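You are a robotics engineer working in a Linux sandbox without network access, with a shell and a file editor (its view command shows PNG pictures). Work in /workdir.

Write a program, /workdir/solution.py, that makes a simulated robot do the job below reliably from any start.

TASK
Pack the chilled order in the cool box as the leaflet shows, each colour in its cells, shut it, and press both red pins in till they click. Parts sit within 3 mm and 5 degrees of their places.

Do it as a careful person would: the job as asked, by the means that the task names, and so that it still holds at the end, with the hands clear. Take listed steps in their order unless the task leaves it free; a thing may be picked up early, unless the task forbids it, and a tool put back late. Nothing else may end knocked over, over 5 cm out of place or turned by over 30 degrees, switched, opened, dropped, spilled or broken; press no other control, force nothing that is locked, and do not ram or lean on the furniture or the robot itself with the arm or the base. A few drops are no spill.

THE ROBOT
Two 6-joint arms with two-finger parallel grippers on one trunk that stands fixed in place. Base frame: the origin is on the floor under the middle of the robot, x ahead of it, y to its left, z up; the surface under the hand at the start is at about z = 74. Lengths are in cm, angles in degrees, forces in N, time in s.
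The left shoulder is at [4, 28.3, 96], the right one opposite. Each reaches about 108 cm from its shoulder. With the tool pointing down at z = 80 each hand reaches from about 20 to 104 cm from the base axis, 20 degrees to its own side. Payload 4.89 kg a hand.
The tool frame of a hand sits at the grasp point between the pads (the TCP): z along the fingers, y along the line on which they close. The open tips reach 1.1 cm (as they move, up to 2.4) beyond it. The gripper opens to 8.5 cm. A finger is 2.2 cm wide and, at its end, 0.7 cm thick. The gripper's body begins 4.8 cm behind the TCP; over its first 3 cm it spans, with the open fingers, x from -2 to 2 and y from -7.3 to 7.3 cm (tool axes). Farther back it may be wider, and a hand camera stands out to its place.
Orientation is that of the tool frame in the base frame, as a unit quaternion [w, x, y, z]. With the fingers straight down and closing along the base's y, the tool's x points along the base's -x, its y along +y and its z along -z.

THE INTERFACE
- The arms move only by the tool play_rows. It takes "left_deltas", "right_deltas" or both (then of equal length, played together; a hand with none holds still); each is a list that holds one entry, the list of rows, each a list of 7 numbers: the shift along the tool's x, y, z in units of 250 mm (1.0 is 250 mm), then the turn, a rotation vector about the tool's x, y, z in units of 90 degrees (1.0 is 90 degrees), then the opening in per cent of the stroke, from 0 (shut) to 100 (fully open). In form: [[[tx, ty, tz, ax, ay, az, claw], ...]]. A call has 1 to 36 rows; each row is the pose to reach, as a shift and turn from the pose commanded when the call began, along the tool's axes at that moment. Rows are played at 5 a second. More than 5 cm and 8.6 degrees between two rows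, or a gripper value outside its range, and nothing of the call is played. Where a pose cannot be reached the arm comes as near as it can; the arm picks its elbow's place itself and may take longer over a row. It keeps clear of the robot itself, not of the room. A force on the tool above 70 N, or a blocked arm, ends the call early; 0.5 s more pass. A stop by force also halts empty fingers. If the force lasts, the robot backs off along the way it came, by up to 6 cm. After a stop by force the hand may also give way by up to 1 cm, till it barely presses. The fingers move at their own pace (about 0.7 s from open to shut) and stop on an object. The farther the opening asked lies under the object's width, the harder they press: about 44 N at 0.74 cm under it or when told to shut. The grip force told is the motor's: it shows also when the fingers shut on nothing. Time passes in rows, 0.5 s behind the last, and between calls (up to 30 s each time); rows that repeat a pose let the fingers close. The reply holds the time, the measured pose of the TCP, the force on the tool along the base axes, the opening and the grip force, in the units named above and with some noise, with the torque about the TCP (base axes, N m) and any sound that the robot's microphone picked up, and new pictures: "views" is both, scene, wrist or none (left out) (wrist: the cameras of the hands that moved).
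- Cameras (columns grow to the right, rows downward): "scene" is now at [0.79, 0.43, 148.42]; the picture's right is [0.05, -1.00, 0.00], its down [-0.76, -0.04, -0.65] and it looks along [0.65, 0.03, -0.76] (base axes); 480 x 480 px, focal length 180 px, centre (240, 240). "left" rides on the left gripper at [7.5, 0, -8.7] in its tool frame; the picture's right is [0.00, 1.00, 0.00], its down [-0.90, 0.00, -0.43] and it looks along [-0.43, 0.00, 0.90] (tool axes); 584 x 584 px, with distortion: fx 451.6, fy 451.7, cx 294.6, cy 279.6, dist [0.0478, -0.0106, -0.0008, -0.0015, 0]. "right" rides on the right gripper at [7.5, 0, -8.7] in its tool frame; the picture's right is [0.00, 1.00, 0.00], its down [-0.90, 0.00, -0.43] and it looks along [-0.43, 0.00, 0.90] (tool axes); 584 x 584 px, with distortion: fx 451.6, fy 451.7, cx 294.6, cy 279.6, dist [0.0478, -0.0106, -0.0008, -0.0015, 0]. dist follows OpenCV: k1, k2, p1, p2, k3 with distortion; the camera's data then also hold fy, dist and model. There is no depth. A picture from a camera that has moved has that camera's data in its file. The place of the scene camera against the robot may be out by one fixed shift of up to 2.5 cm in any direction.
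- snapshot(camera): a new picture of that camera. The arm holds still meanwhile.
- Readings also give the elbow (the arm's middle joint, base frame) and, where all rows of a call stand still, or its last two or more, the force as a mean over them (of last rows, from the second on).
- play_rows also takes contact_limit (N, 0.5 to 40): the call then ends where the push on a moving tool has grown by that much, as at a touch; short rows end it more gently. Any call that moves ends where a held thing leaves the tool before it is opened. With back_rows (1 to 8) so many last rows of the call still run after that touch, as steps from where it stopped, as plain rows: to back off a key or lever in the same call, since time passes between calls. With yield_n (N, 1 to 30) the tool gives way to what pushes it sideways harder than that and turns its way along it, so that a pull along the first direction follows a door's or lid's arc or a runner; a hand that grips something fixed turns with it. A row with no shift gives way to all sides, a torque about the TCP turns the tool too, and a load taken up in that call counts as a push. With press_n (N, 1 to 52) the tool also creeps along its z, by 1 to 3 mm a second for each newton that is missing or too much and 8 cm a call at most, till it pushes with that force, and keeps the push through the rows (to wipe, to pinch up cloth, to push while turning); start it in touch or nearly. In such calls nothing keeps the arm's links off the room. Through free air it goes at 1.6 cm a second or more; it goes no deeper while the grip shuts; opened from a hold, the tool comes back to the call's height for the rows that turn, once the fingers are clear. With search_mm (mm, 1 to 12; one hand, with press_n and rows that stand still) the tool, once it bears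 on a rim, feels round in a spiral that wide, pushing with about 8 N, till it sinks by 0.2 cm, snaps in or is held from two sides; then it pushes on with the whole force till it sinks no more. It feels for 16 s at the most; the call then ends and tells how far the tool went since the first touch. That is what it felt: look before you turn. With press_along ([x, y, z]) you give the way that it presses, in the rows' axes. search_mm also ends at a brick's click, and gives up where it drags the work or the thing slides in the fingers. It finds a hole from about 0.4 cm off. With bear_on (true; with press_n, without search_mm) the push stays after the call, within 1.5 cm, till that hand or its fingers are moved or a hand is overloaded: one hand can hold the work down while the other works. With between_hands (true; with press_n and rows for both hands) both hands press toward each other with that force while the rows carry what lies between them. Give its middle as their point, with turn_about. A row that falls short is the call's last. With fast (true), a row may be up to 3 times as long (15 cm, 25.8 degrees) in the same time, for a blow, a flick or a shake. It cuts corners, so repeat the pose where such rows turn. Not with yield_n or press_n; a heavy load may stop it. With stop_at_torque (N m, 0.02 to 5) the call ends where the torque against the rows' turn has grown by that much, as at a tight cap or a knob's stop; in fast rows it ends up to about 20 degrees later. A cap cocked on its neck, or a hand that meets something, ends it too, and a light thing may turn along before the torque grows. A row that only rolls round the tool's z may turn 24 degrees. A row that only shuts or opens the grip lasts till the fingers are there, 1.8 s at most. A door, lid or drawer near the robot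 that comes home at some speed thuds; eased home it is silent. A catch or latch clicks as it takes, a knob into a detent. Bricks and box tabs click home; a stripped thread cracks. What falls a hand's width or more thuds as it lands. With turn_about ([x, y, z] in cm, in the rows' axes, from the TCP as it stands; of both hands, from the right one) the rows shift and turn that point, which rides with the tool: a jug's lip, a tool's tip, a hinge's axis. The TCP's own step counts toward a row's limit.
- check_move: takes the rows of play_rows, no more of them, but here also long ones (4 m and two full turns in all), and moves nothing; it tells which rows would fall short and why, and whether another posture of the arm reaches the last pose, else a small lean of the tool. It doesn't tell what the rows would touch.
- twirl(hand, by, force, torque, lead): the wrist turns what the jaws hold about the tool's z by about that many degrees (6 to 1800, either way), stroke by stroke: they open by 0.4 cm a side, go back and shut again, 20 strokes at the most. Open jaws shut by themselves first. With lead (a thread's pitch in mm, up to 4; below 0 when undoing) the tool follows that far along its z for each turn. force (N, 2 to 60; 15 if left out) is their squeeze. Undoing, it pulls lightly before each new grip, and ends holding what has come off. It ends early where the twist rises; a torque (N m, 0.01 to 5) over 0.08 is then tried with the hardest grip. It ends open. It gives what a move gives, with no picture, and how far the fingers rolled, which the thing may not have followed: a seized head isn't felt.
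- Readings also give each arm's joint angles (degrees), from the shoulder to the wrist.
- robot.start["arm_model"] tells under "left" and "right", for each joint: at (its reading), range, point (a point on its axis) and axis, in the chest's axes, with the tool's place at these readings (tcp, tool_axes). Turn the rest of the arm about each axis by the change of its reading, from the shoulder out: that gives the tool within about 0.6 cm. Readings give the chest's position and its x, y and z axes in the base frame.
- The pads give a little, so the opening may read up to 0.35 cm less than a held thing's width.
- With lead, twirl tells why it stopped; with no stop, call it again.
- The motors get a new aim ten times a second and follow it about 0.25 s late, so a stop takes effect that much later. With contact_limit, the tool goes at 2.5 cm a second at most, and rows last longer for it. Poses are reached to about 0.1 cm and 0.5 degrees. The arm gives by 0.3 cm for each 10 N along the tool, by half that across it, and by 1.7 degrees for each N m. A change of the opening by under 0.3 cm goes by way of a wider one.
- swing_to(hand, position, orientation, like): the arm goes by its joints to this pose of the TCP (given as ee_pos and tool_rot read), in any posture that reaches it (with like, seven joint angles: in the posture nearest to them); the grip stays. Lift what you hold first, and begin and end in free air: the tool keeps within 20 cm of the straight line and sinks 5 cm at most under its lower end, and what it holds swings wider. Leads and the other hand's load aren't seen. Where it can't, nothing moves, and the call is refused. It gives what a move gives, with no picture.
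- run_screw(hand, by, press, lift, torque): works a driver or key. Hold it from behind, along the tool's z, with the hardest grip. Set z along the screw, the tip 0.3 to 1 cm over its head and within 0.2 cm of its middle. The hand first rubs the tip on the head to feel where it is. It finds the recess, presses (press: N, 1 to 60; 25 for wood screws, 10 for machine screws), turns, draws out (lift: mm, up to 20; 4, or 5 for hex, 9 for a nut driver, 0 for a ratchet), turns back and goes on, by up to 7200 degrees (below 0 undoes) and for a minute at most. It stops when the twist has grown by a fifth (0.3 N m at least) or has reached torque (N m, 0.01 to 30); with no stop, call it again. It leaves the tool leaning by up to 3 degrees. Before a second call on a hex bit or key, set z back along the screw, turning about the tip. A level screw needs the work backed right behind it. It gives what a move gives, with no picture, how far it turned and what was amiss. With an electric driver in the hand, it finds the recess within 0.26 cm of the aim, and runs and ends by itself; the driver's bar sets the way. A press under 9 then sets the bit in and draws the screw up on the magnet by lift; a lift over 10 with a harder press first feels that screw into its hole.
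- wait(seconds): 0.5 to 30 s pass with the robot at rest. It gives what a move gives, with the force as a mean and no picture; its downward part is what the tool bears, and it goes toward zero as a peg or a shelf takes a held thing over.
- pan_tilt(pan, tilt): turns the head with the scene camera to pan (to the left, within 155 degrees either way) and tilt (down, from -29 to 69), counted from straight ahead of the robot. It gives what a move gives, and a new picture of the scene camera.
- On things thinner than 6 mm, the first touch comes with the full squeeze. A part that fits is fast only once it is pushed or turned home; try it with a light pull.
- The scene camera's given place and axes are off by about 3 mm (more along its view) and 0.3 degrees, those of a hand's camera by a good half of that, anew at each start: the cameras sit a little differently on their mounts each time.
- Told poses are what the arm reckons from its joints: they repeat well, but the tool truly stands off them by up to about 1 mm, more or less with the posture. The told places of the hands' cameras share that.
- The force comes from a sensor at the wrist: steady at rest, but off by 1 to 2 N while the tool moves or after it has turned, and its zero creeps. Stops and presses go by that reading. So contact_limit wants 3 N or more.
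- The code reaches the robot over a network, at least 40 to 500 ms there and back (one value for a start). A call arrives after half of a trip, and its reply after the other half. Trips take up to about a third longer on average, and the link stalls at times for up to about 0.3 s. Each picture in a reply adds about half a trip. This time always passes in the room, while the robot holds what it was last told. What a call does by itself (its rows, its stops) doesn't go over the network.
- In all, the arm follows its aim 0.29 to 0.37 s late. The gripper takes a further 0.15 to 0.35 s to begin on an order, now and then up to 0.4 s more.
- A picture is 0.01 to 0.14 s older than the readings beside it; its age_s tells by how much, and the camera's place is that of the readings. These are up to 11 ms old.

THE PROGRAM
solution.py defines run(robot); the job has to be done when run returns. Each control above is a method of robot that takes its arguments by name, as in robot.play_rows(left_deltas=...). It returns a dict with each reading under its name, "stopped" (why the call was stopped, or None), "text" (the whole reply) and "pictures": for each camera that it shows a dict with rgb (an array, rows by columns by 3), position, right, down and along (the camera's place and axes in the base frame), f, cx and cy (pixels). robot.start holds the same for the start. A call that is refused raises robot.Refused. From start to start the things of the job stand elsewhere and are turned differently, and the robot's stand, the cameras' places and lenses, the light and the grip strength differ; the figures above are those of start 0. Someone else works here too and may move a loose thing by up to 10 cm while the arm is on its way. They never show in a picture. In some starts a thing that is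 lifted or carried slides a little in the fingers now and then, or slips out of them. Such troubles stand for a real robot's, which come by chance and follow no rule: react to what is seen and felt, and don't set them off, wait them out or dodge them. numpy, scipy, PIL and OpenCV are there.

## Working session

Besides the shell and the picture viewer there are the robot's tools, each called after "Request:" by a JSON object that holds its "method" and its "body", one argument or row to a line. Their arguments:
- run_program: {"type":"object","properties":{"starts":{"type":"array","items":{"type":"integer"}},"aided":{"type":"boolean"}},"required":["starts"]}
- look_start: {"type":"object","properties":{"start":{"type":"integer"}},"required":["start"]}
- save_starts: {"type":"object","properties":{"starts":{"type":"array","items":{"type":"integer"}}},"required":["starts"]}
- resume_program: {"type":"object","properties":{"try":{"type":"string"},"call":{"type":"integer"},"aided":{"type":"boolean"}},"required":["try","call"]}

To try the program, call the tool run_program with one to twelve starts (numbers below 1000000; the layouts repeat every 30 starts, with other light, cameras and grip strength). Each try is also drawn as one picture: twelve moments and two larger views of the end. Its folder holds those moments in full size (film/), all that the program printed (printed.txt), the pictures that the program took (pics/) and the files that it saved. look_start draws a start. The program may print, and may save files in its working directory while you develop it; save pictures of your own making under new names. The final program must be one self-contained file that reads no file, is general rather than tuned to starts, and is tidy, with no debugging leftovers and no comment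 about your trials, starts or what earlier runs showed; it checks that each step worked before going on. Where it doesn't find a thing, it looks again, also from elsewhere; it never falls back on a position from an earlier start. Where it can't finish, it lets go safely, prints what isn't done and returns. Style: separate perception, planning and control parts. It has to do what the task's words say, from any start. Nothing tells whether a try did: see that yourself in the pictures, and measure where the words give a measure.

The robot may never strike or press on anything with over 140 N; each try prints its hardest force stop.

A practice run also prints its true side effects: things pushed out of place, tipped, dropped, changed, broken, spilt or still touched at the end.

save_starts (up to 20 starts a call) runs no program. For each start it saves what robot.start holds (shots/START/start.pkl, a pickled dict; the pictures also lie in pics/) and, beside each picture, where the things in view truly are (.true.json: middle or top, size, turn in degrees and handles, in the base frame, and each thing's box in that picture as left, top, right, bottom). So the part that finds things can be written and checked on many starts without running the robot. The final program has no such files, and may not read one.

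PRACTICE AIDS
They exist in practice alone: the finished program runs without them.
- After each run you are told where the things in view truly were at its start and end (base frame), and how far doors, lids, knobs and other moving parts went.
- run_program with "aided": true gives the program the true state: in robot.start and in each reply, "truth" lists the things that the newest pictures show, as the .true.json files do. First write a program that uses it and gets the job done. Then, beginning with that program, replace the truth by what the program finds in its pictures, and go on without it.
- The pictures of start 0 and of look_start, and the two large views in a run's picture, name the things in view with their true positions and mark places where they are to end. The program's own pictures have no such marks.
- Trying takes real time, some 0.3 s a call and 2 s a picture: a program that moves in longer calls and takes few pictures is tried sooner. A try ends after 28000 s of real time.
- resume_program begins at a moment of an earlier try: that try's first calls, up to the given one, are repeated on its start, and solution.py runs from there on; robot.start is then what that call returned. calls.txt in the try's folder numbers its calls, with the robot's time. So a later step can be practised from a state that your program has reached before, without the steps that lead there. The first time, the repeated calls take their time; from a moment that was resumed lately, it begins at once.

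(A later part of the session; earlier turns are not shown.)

```bash
cd /workdir && cat src/00*.py 2>/dev/null; cat src/10_geometry.py src/20_models.py
```

```text
"""Packs the chilled order into the cool box as its leaflet shows, shuts it and pins the lid.

Lengths are in cm, angles in degrees, forces in N. A pose is a 4 x 4 matrix. The "station" frame
has its origin on the floor under the middle of the cool box, x away from the robot, y to the left.

The file has five parts: geometry, models, perception, planning and control; the job comes last.
"""
from contextlib import suppress
from dataclasses import dataclass
from functools import cached_property, lru_cache
from itertools import cycle, islice, product, takewhile

import cv2
import numpy as np
from scipy.sparse.csgraph import dijkstra
from scipy.spatial import ConvexHull
from scipy.spatial.transform import Rotation

# ======================================================================================
# Geometry
# ======================================================================================

UP = np.array([0.0, 0.0, 1.0])


def unit(v):
    return v / np.maximum(np.linalg.norm(v, axis=-1, keepdims=True), 1e-12)


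def shift(x=0.0, y=0.0, z=0.0):
    pose = np.eye(4)
    pose[:3, 3] = x, y, z
    return pose


def turn(axis, degrees):
    """The rotation about 'x', 'y' or 'z' as a pose; an array of angles gives an array of poses."""
    angle = np.radians(degrees)
    i, j = {"x": (1, 2), "y": (2, 0), "z": (0, 1)}[axis]
    pose = np.broadcast_to(np.eye(4), np.shape(angle) + (4, 4)).copy()
    pose[..., i, i] = pose[..., j, j] = np.cos(angle)
    pose[..., j, i] = np.sin(angle)
    pose[..., i, j] = -np.sin(angle)
    return pose


def twist(step):
    """The pose that shifts by step[:3] and turns by the rotation vector step[3:] (radians); steps may be stacked."""
    pose = np.broadcast_to(np.eye(4), step.shape[:-1] + (4, 4)).copy()
    pose[..., :3, 3] = step[..., :3]
    pose[..., :3, :3] = Rotation.from_rotvec(step[..., 3:]).as_matrix()
    return pose


def step_of(pose):
    """The inverse of twist."""
    return np.r_[pose[:3, 3], Rotation.from_matrix(pose[:3, :3]).as_rotvec()]


def inverse(pose):
    return np.linalg.inv(pose)


def apply(pose, points):
    """Points (n x 3) carried by one pose or by an array of poses."""
    return np.asarray(points, float) @ np.swapaxes(pose[..., :3, :3], -1, -2) + pose[..., None, :3, 3]


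def moved(pose, offset):
    """The pose shifted along the base axes."""
    return shift(*offset) @ pose


def about(point, motion):
    """The motion carried out about a point instead of the origin."""
    return shift(*point) @ motion @ shift(*-np.asarray(point))


def at_height(pose, z):
    return moved(pose, (z - pose[2, 3]) * UP)


def angle_between(a, b):
    return np.degrees(np.arccos(np.clip(np.sum(unit(a) * unit(b), axis=-1), -1.0, 1.0)))


def straight(start, end, spacing=4.0, turn_spacing=7.0):
    """Evenly spaced poses on the straight way from start (left out) to end."""
    step = step_of(inverse(start) @ end)
    count = int(max(np.linalg.norm(step[:3]) / spacing, np.degrees(np.linalg.norm(step[3:])) / turn_spacing)) + 1
    return np.array([start @ twist(step * k / count) for k in range(1, count + 1)])


class Piece:
    """A convex piece of one colour (tone)."""

    def __init__(self, points, tone):
        points = np.unique(np.round(points, 6), axis=0)
        hull = ConvexHull(points)
        self.tone = tone
        self.corners = points[hull.vertices]
        self.planes = np.unique(hull.equations.round(5) + 0.0, axis=0)
        self.facets = points[hull.simplices]
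        self.normals = normals = hull.equations[:, :3]
        self.edges = np.array([
            [*points[np.delete(simplex, k)], normals[face], normals[other]]
            for face, simplex in enumerate(hull.simplices)
            for k, other in enumerate(hull.neighbors[face])
            if face < other and normals[face] @ normals[other] < 0.9999])

    def distance(self, points):
        """A lower bound on the distance of the points from the piece; below zero inside it."""
        return (points @ self.planes[:, :3].T + self.planes[:, 3]).max(axis=-1)

    def hides(self, points, eye, skin=0.03):
        """Whether the piece lies between each point and the eye."""
        near = points @ self.planes[:, :3].T + self.planes[:, 3] + skin
        slope = self.planes[:, :3] @ eye + self.planes[:, 3] + skin - near
        crossing = -near / np.where(np.abs(slope) < 1e-9, 1e-9, slope)
        enters = np.where(slope <= -1e-9, crossing, 0.0).max(axis=1)
        leaves = np.where(slope > -1e-9, crossing, 1.0).min(axis=1)
        return np.maximum(enters, 0.0) < np.minimum(leaves, 1.0)


def block(xs, ys, zs, tone=None, rounding=0.0):
    """A box between the given bounds, with rounded edges if asked for."""
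    bounds = np.sort([xs, ys, zs], axis=1)
    octant = unit(np.array([d for d in product(range(3), repeat=3) if sum(d) == 2] + [(1, 1, 1)], float))
    points = [bounds.mean(axis=1) + np.array(signs) * (np.ptp(bounds, axis=1) / 2 + rounding * (octant - 1))
              for signs in product((-1, 1), repeat=3)]
    return Piece(np.vstack(points), tone)


def lathe(profile, tone, x=0.0, y=0.0, sides=24):
    """A piece turned about the upright through x, y; the profile lists (radius, height)."""
    angles = np.linspace(0, 2 * np.pi, sides, endpoint=False)
    return Piece([(x + r * np.cos(a), y + r * np.sin(a), z) for r, z in profile for a in angles], tone)


def both(half):
    return -half, half


class Shape:
    """A rigid thing made of convex pieces."""

    def __init__(self, *pieces):
        self.pieces = pieces
        self.corners = np.vstack([piece.corners for piece in pieces])
        self.low, self.high = self.corners.min(axis=0), self.corners.max(axis=0)
        self.middle = (self.low + self.high) / 2
        self.radius = np.linalg.norm(self.corners - self.middle, axis=1).max()

    def distance(self, points):
        return np.min([piece.distance(points) for piece in self.pieces], axis=0)

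    def hides(self, points, eye):
        return np.any([piece.hides(points, eye) for piece in self.pieces], axis=0)

    @cached_property
    def edge_samples(self):
        """Points on the edges, with direction, both face normals, the length stood for and the piece's number."""
        rows = []
        for number, piece in enumerate(self.pieces):
            for a, b, first, second in piece.edges:
                length = np.linalg.norm(b - a)
                count = int(length / 0.35) + 1
                rows += [np.r_[a + (b - a) * (k + 0.5) / count, unit(b - a), first, second, length / count, number]
                         for k in range(count)]
        rows = np.array(rows)
        across = 0.02 * unit(rows[:, 6:9] - rows[:, 9:12])
        seam = np.zeros(len(rows), bool)
        for number, piece in enumerate(self.pieces):
            alike = np.array([other.tone == piece.tone for other in self.pieces])[rows[:, 13].astype(int)]
            covered = np.minimum(piece.distance(rows[:, :3] + across), piece.distance(rows[:, :3] - across)) < -0.005
            seam |= covered & alike & (rows[:, 13] != number)
        return rows[~seam]

    @cached_property
    def patches(self):
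        """The outer surface in equal patches: their places, normals and tones."""
        facets = np.vstack([piece.facets for piece in self.pieces])
        normals = np.vstack([piece.normals for piece in self.pieces])
        tones = np.concatenate([[piece.tone] * len(piece.facets) for piece in self.pieces])
        areas = np.linalg.norm(np.cross(facets[:, 1] - facets[:, 0], facets[:, 2] - facets[:, 0]), axis=1) / 2
        count = 1500
        chance = np.random.default_rng(0)
        chosen = chance.choice(len(facets), count, p=areas / areas.sum())
        places = np.einsum("nk,nkj->nj", chance.dirichlet(np.ones(3), count), facets[chosen])
        outer = np.flatnonzero(self.distance(places + 0.03 * normals[chosen]) > 0.0)
        spread, apart = [], np.full(len(outer), np.inf)
        for _ in range(160):
            spread.append(outer[np.argmax(apart)])
            apart = np.minimum(apart, np.linalg.norm(places[outer] - places[spread[-1]], axis=1))
        return places[spread], normals[chosen][spread], tones[chosen][spread]

    @cached_property
    def skin(self):
        """Well spread points on the surface, for collision checks."""
        points = np.vstack([self.corners, self.edge_samples[:, :3]])
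        _, first = np.unique(np.round(points / max(0.6, self.radius / 7)), axis=0, return_index=True)
        return points[first]


class Body:
    """A shape at a pose."""

    def __init__(self, shape, pose):
        self.shape, self.pose = shape, pose

    @property
    def middle(self):
        return apply(self.pose, [self.shape.middle])[0]

    @property
    def bounds(self):
        corners = apply(self.pose, self.shape.corners)
        return corners.min(axis=0), corners.max(axis=0)

    def distance(self, points, radii=0.0, far=3.0):
        """The gap between the body and each of the balls, counted up to far."""
        local = apply(inverse(self.pose), points)
        radii = np.broadcast_to(radii, len(local))
        gap = np.full(len(local), far)
        near = np.maximum(self.shape.low - local, local - self.shape.high).max(axis=1) < radii + far
        if near.any():
            gap[near] = np.minimum(self.shape.distance(local[near]) - radii[near], far)
        return gap

    def gap(self, other):
        """The gap between two bodies, counted up to 3 cm."""
        return min(a.distance(apply(b.pose, b.shape.skin)).min() for a, b in ((self, other), (other, self)))

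    def off_sight(self, points, eye):
        """How far the lines from the eye to the points pass from the ball around the body."""
        sight, middle = points - eye, self.middle - eye
        reach = np.clip(sight @ middle / np.sum(sight ** 2, axis=1), 0.0, 1.0)
        return np.linalg.norm(reach[:, None] * sight - middle, axis=1) - self.shape.radius

    def may_hide(self, other, eye):
        return self.off_sight(other.middle[None], eye)[0] < other.shape.radius

    def hides(self, points, eye):
        """Whether the body lies between each point and the eye."""
        near = self.off_sight(points, eye) < 0
        hidden = np.zeros(len(points), bool)
        if near.any():
            back = inverse(self.pose)
            hidden[near] = self.shape.hides(apply(back, points[near]), apply(back, [eye])[0])
        return hidden


# ======================================================================================
# Models: the parts, the station, the leaflet's plan and the robot
# ======================================================================================

TABLE_Z, BOARD_Z, FLOOR_Z, LID_Z = 74.0, 75.2, 76.8, 82.8
WALL_Z, RIM_Z, LIP_Z = 81.75, 82.7, 83.5       # of the box's rounded edges, as they look
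TABLE_X, TABLE_Y = (-48.7, 30.0), (-61.5, 57.8)
BOARD_X, BOARD_Y = (-23.1, 10.5), (-43.8, 39.65)
CELL_PITCH, LIP_Y, HOLE_Y, LID_EAR = 4.2, 9.82, 13.8, 1.35
PIN_TRAVEL = 1.0            # from where a pin rests in its hole to where it is pressed home
STRIP_RACKS = {"brown strip": [(-14.0, 8.5), (-19.0, 8.5)], "yellow strip": [(-14.0, -8.0), (-19.0, -8.0)]}
PIN_HOLDERS, HOLDER_Z = [(-7.5, -17.5), (7.5, -17.5)], 78.2


@dataclass(frozen=True, eq=False)
class Grip:
    """A place where the pads may close on a part. The hand may spin about its frame's z and lean against it."""
    frame: np.ndarray
    width: float
    depth: float                # from that place to the fingertips
    spins: tuple = ()           # none listed means any


@dataclass(frozen=True, eq=False)
class Kind:
    """A kind of part. Its frame has the origin under its foot and z along its upright axis."""
    name: str
    tone: str
    shape: Shape
    grips: tuple
    rests: tuple                # the ways it can rest on a level surface, as rotations
    is_round: bool
    lean_limit: float = 35.0    # of the hand against its axis while it is put in
    entry: float = LIP_Z - FLOOR_Z      # how deep it sits in its place

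    def resting(self, rest, x, y, yaw, surface):
        """Its pose with its middle over x, y, resting on a surface of that height."""
        pose = turn("z", yaw) @ rest
        middle = apply(pose, [self.shape.middle])[0]
        return moved(pose, (x - middle[0], y - middle[1], surface - apply(pose, self.shape.corners)[:, 2].min()))


UPRIGHT, ON_SIDE, ON_EDGE = np.eye(4), turn("y", 90), turn("x", 90)


def grips(width, *places, spins=()):
    """Grips on a part's upright axis, each given by its height and depth."""
    return tuple(Grip(shift(z=height), width, depth, spins) for height, depth in places)


def juice_bottle(name, tone):
    shape = Shape(lathe([(1.52, 0.0), (1.78, 0.3), (1.78, 1.15)], tone),
                  lathe([(1.79, 1.15), (1.79, 4.25)], "white"),
                  lathe([(1.78, 4.25), (1.78, 5.45), (1.35, 6.35), (0.85, 7.2)], tone),
                  lathe([(1.2, 7.2), (1.2, 8.7), (1.1, 8.8)], tone))
    holds = grips(2.4, (8.0, 0.85)) + grips(3.56, (4.6, 1.0), (1.8, 1.0))
    return Kind(name, tone, shape, holds, (UPRIGHT, ON_SIDE), True)


def grid_strip(name, tone, length, slots):
    """A strip along x, with two slots between the given heights. Lying flat, it is held by its edges at one end."""
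    half, cut = length / 2, CELL_PITCH / 2
    web = (0.0, slots[0]) if slots[0] > 0 else (slots[1], 5.0)
    teeth = [(-half, -cut - 0.18), both(cut - 0.18), (cut + 0.18, half)]
    shape = Shape(block(both(half), both(0.15), web, tone), *[block(xs, both(0.15), slots, tone) for xs in teeth])
    by_edges = tuple(Grip(shift(x, 0.0, 2.5) @ ON_SIDE, 5.0, depth, (90, 270))
                     for depth in (0.6, 0.07) for x in both(half - 0.5))
    return Kind(name, tone, shape, grips(0.3, (4.1, 0.9), spins=(0, 180)) + by_edges, (UPRIGHT, ON_EDGE), False, 20.0)


def hole(x, y, z):
    return lathe([(0.45, z - 0.02), (0.45, z)], "hole", x, y, sides=16)


def ears(zs):
    """The two ears of the box or the lid, with their holes."""
    return [piece for side in (-1, 1) for piece in (block(both(2.0), (side * 11.6, side * 15.3), zs, "white"),
                                                    hole(0.0, side * HOLE_Y, zs[1]))]


CARROT = juice_bottle("carrot juice", "orange")
KALE = juice_bottle("kale juice", "green")
BEET = juice_bottle("beet juice", "purple")
LOGGER = Kind("temperature logger", "dark",
              Shape(lathe([(1.42, 0.0), (1.73, 0.3), (1.73, 5.8), (1.19, 6.6)], "dark"),
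                    lathe([(1.19, 6.6), (1.19, 8.4), (1.0, 8.6)], "dark")),
              grips(2.4, (7.8, 0.85)) + grips(3.46, (4.6, 1.0), (1.8, 1.0)), (UPRIGHT, ON_SIDE), True)
ICE = Kind("ice block", "ice",
           Shape(block(both(1.05), both(2.8), (0.0, 8.4), "ice", rounding=0.42),
                 lathe([(0.68, 8.4), (0.68, 9.05)], "white", sides=16)),
           grips(2.1, (7.55, 0.7), (6.6, 1.2), spins=(90, 270)) + grips(5.6, (6.6, 0.7), (6.6, 0.3), spins=(0, 180))
           + grips(2.1, (2.0, 1.2), spins=(90, 270)) + grips(5.6, (2.0, 0.6), spins=(0, 180)),
           (UPRIGHT, ON_SIDE, ON_EDGE), False, 25.0)
BROWN = grid_strip("brown strip", "brown", 13.25, (2.5, 5.0))
YELLOW = grid_strip("yellow strip", "yellow", 12.15, (0.0, 2.5))
STRIPS = (BROWN, YELLOW)
LID = Kind("lid", "white",
           Shape(block(both(8.33), both(11.62), (0.0, 5.03), "white"),
                 block(both(1.17), both(4.97), (5.03, 7.0), "white"), *ears((0.0, LID_EAR))),
           grips(2.4, (6.3, 0.9), spins=(90, 270)), (UPRIGHT,), False, 20.0, 3.2)
PIN = Kind("pin", "red",
           Shape(lathe([(0.23, 0.0), (0.4, 0.45), (0.4, 2.6)], "red", sides=16),
                 lathe([(1.0, 2.6), (1.0, 3.9), (0.9, 4.0)], "red")),
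           grips(2.0, (3.2, 0.8), (3.3, 0.55), (3.5, 0.3), (4.0, 0.75), (2.75, 0.3)), (UPRIGHT, ON_SIDE), True, 55.0, 2.6)


def cell(row, column):
    return shift(row * CELL_PITCH, column * CELL_PITCH, FLOOR_Z)


# The leaflet's steps in their order: a kind of part and its places in the station frame.
LEAFLET = [
    (BROWN, [cell(side / 2, 0) @ turn("z", 90) for side in (1, -1)]),
    (YELLOW, [cell(0, side / 2) for side in (1, -1)]),
    (ICE, [shift(x, y, FLOOR_Z) @ turn("z", 90) for y in (8.3, -8.3) for x in (3.23, -3.23)]),
    (LOGGER, [cell(0, 0)]),
    (KALE, [cell(1, 0), cell(-1, 0)]),
    (BEET, [cell(0, 1), cell(0, -1)]),
    (CARROT, [cell(row, column) for row in (1, -1) for column in (1, -1)]),
    (LID, [shift(0, 0, LID_Z)]),
    (PIN, [shift(0, side * HOLE_Y, LID_Z + LID_EAR - PIN.entry + PIN_TRAVEL) for side in (-1, 1)]),
]

# The racks and holders in which the parts stand that cannot safely stand by themselves.
SOCKETS = {kind: [shift(x, y, BOARD_Z) @ turn("z", 90) for x, y in STRIP_RACKS[kind.name]] for kind in STRIPS}
SOCKETS[PIN] = [shift(x, y, HOLDER_Z - PIN.entry) for x, y in PIN_HOLDERS]


def cool_box():
    pieces = [block(both(8.33), both(11.62), (BOARD_Z, FLOOR_Z), "white"), *ears((RIM_Z - 1.4, RIM_Z))]
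    for s in (-1, 1):
        pieces += [block((s * 6.17, s * 8.33), both(11.62), (BOARD_Z, RIM_Z), "white"),
                   block(both(8.33), (s * 9.45, s * 11.62), (BOARD_Z, RIM_Z), "white"),
                   block((s * 6.17, s * 6.93), both(10.2), (RIM_Z, LIP_Z), "white"),
                   block(both(6.93), (s * 9.45, s * 10.2), (RIM_Z, LIP_Z), "white"),
                   block(both(6.17), (s * 6.67, s * 7.15), (FLOOR_Z, WALL_Z), "white"),
                   block(both(0.3), (s * 7.15, s * 9.45), (FLOOR_Z, WALL_Z), "white")]
        pieces += [block(xs, (s * 6.15, s * 6.67), (FLOOR_Z, WALL_Z), "white")
                   for xs in ((-6.17, -2.28), both(1.92), (2.28, 6.17))]
    return Shape(*pieces)


def fittings():
    """The wooden things on the board: strip racks, ice racks, pin holders and the box's corner blocks."""
    shapes = [Shape(*[block((x + s * 0.2, x + s * 0.8), (y - 4.4, y + 4.4), (BOARD_Z, 76.3), "wood") for s in (-1, 1)])
              for places in STRIP_RACKS.values() for x, y in places]
    shapes.append(Shape(*[block((-19.42, -15.58), (y - 0.24, y + 0.24), (BOARD_Z, 76.3), "wood")
                          for first in (-19.14, -25.35, -31.56, -37.77) for y in (first, first - 2.67)]))
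    shapes += [Shape(block((x - 1.6, x + 1.6), (y - 1.6, y + 1.6), (BOARD_Z, HOLDER_Z), "wood"), hole(x, y, HOLDER_Z))
               for x, y in PIN_HOLDERS]
    shapes += [Shape(block((a * 8.4, a * 9.4), (b * 9.0, b * 12.7), (BOARD_Z, 77.2), "wood"),
                     block((a * 5.7, a * 9.4), (b * 11.7, b * 12.7), (BOARD_Z, 77.2), "wood"))
               for a, b in product((-1, 1), repeat=2)]
    return shapes


BOX = cool_box()
TABLE = Shape(block((TABLE_X[0], TABLE_X[1] + 10), (TABLE_Y[0], 150.0), (60.0, TABLE_Z), "wood"))
BOARD = Shape(block(BOARD_X, BOARD_Y, (TABLE_Z, BOARD_Z), "mat"))
LEAFLET_STAND = Shape(Piece([(x, y, z) for y in (-22.8, 19.2) for x, z in ((11.2, 74.0), (25.8, 100.6), (30.0, 74.0))],
                            "white"))
ROOM = [Shape(block((-160.0, -33.0), (-110.0, -63.8), (0.0, 200.0))),       # storage rack
        Shape(block((32.0, 60.0), (-110.0, 150.0), (0.0, 200.0))),          # back wall
        Shape(block((-160.0, 60.0), (-130.0, -100.0), (0.0, 200.0))),       # side wall
        Shape(block((-10.0, 60.0), (-70.0, 150.0), (144.0, 200.0)))]        # wall shelf
FITTINGS = fittings()
ON_TABLE = [BOX, LEAFLET_STAND, *FITTINGS]
LID_HOLES = [Shape(hole(0.0, side * HOLE_Y, LID_Z + LID_EAR)) for side in (-1, 1)]
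CLUTTER = Shape(block(TABLE_X, TABLE_Y, (TABLE_Z, 85.0)))                   # where loose things may be

SIDES = {"left": 1, "right": -1}
UPPER_ARM, FOREARM, ARM_OFFSET, WRIST_LINK, HAND_LINK = 42.5, 39.2, 13.4, 10.0, 24.2
JOINT_LOW = np.array([-100.0, -60.0, 14.0, -50.0, 22.0, -168.0])
JOINT_HIGH = np.array([100.0, 100.0, 152.0, 260.0, 158.0, 168.0])
STROKE = 8.5
POINTING_DOWN = turn("y", 180)
CAMERA_MOUNT = shift(7.5, 0.0, -8.7) @ turn("y", -25.4) @ turn("z", 90)
TRUNK = Body(Shape(block((-20.0, 22.0), both(55.0), (0.0, 82.0)), block(both(8.0), both(7.0), (0.0, 160.0))), np.eye(4))


def shoulder(side):
    return np.array([6.0, 42.0 * SIDES[side], 96.0])


def arm_frames(side, joints):
    """The frames at the shoulder, elbow, first wrist joint and tool, for joint angles (... x 6)."""
    s, q = SIDES[side], np.moveaxis(np.asarray(joints, float), -1, 0)
    upper = shift(*shoulder(side)) @ turn("z", -s * q[0]) @ turn("y", q[1])
    elbow = upper @ shift(z=UPPER_ARM) @ turn("y", q[2])
    wrist = elbow @ shift(0, -s * ARM_OFFSET, FOREARM) @ turn("y", -q[3])
    tool = (wrist @ shift(WRIST_LINK) @ turn("x", s * q[4]) @ turn("y", q[5]) @ turn("x", s * 90) @ turn("z", 180)
            @ shift(z=HAND_LINK))
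    return upper, elbow, wrist, tool


def arm_joints(side, tool):
    """The joint angles, elbow up, for tool poses (... x 4 x 4); NaN where the arm cannot take the pose."""
    s, along = SIDES[side], tool[..., :3, 2]
    centre = tool[..., :3, 3] - HAND_LINK * along - shoulder(side)
    with np.errstate(invalid="ignore"):
        pan = (np.arctan2(centre[..., 1], centre[..., 0])
               + s * np.arcsin(ARM_OFFSET / np.hypot(centre[..., 0], centre[..., 1])))
        ahead = np.stack([np.cos(pan), np.sin(pan), 0 * pan], axis=-1)
        across = np.cross(UP, ahead)
        link = unit(np.cross(along, across))
        wrist = centre - WRIST_LINK * link
        out, high = np.sum(wrist * ahead, axis=-1), wrist[..., 2]
        bend = np.arccos((out ** 2 + high ** 2 - UPPER_ARM ** 2 - FOREARM ** 2) / (2 * UPPER_ARM * FOREARM))
        lift = np.arctan2(out, high) - np.arctan2(FOREARM * np.sin(bend), UPPER_ARM + FOREARM * np.cos(bend))
        pitch = lift + bend + np.arctan2(link[..., 2], np.sum(link * ahead, axis=-1))
        sway = np.arccos(-s * np.sum(along * across, axis=-1))
        roll = -s * np.arctan2(np.sum(link * tool[..., :3, 1], axis=-1), -np.sum(link * tool[..., :3, 0], axis=-1))
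        joints = np.degrees(np.stack([-s * pan, lift, bend, pitch, sway, roll], axis=-1))
        possible = np.all((joints >= JOINT_LOW) & (joints <= JOINT_HIGH), axis=-1)
    return np.where(possible[..., None], joints, np.nan)


def fingertip(opening):
    """How far the fingertips reach beyond the TCP."""
    return float(np.interp(opening, [0.0, 1.2, 2.4, 4.0, 5.6, 7.0, 8.5], [2.39, 2.42, 2.38, 2.23, 1.96, 1.6, 1.07]))


@lru_cache(maxsize=None)
def hand_balls(opening):
    """Balls (x, y, z, radius) in the tool frame that fill the gripper, with its camera."""
    half, tip = opening / 2, fingertip(opening)
    knuckle, heel = np.array([half + 0.9, tip - 4.4]), np.array([half + 2.5, tip - 4.9])
    crank = np.array([5.4 + opening * 0.13, -6.4 - opening * 0.3])
    finger = [(x, half + y, tip, 0.0) for x in (-1.1, 0.0, 1.1) for y in (0.0, 0.7)]
    finger += [(x, half + 0.35, tip - z, 0.35) for x in (-0.78, 0.0, 0.78) for z in (0.35, 1.0, 1.7, 2.4, 3.2)]
    finger += [(x, half + 0.95, tip - z, 0.35) for x in (-0.35, 0.35) for z in (1.05, 1.8, 2.6, 3.3)]
    finger += [(x, *(knuckle + k * ((1.3, -6.8) - knuckle)), 0.85) for x in (-1.2, 0.0, 1.2) for k in (0, 0.3, 0.6)]
    finger += [(x, *(heel + k * (crank - heel)), 0.95) for x in (-0.6, 0.6) for k in (0, 0.25, 0.5, 0.75, 1)]
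    body = [(0.0, y, -6.9, 2.2) for y in (-2.2, 0.0, 2.2)] + [(0.0, 0.0, -z, 4.4) for z in (12, 15, 18)]
    body += [(-4.3, y, -z, 1.9) for y in (-0.8, 0.8) for z in (8.4, 10.3)]
    camera = [(5.3, 0.0, -11.0, 1.5)] + [(8.1, y, -9.2, 2.3) for y in (-1.0, 1.0)]
    return np.array(finger + [(x, -y, z, r) for x, y, z, r in finger] + body + camera)


def link_balls(side, joints):
    """Centres (... x n x 3) and radii of balls that fill the arm's links with a margin; the wrist comes first."""
    s = SIDES[side]
    upper, elbow, wrist, tool = arm_frames(side, joints)
    groups = [(tool, [(0, 0, -z) for z in (21, 24, 27)], 5.0),
              (wrist, [(x, 0, 0) for x in (-2, 2, 6)] + [(0, s * y, 0) for y in (4, 8, 12, 15)], 5.0),
              (elbow, [(0, -s * 0.7, z) for z in np.linspace(8, FOREARM, 11)], 5.0),
              (upper, [(0, -s * y, UPPER_ARM) for y in (0, 7, 14)], 7.0),
              (upper, [(0, -s * 13.8, z) for z in np.linspace(0, 36, 7)], 6.5)]
    return (np.concatenate([apply(frame, centres) for frame, centres, _ in groups], axis=-2),
            np.concatenate([np.full(len(centres), radius) for _, centres, radius in groups]))


class Part(Body):
    """A part of the order, where it was last seen."""

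    def __init__(self, kind, pose):
        super().__init__(kind.shape, pose)
        self.kind = kind
        self.place = None       # the number of the leaflet's place that it has been packed into

    @property
    def packed(self):
        return self.place is not None

    @property
    def tilt(self):
        return angle_between(self.pose[:3, 2], UP)

    @property
    def is_askew(self):
        """Whether it neither stands nor lies level."""
        if self.kind.is_round:
            return 2.0 < self.tilt % 90.0 < 88.0
        return angle_between(np.abs(self.pose[2, :3]), np.eye(3)).min() > 2.0


class Scene:
    """What is known of the workplace: where the station is, and the parts found so far."""

    def __init__(self, station, parts=()):
        self.station = station
        self.parts = list(parts)

    def without(self, parts):
        return Scene(self.station, [part for part in self.parts if part not in parts])

    def bodies(self, shapes):
        return [Body(shape, self.station) for shape in shapes]

    def obstacles(self, without=None):
        return [TRUNK, *self.bodies([TABLE, BOARD, *ON_TABLE, *ROOM]), *(p for p in self.parts if p is not without)]

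    def screens(self, without=None):
        return [body for body in self.bodies(ON_TABLE) + self.parts if body is not without]

    def landmark(self, kind, pose):
        """The box, hole or rack into which a part goes to take this pose; None if it goes onto the table."""
        if self.at_box(pose) and kind is not PIN:
            return Body(BOX, self.station)
        sockets = self.bodies(FITTINGS + LID_HOLES) if kind in SOCKETS else []
        return next((body for body in sockets if np.linalg.norm(body.middle - pose[:3, 3]) < 2.0), None)

    def next_kind(self):
        """The kind of part that the leaflet asks for next; None when all are packed."""
        return next((kind for kind, _ in LEAFLET if self.open_places(kind)), None)

    def missing(self, kind):
        return len(dict(LEAFLET)[kind]) - sum(part.kind is kind for part in self.parts)

    def loose(self, kind):
        return [part for part in self.parts if part.kind is kind and not part.packed]

    def open_places(self, kind):
        """The leaflet's places for the kind that are still empty, by their numbers."""
        filled = [part.place for part in self.parts if part.kind is kind]
        return {number: self.station @ pose for number, pose in enumerate(dict(LEAFLET)[kind]) if number not in filled}

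    def local(self, points):
        return apply(inverse(self.station), points)

    def spread(self, xs, ys, z, count=25):
        """Points all over a level rectangle of the station."""
        return apply(self.station, list(product(np.linspace(*xs, count), np.linspace(*ys, count), [z])))

    def at_box(self, pose):
        """Whether a part at this pose is in or on the box."""
        x, y, z = self.local([pose[:3, 3]])[0]
        return abs(x) < BOX.high[0] and abs(y) < (BOX.high[1] if z > 80.0 else 11.6) and z > FLOOR_Z - 0.3

    def on_table(self, point):
        x, y, _ = self.local([point])[0]
        return TABLE_X[0] < x < TABLE_X[1] and TABLE_Y[0] < y < TABLE_Y[1]

    def off_board(self, points):
        """How far the points lie outside the board, seen from above; below zero over it."""
        x, y, _ = self.local(points).T
        return np.max([BOARD_X[0] - x, x - BOARD_X[1], BOARD_Y[0] - y, y - BOARD_Y[1]], axis=0)

    def surface(self, point):
        """The height of the board or the table under a point."""
        return BOARD_Z if self.off_board([point])[0] < 0 else TABLE_Z

    def may_bear(self, points, surface):
        """Whether things roughly over these points could rest on a surface of that height."""
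        return self.off_board(points) * (1 if surface == BOARD_Z else -1) < 1.5
```

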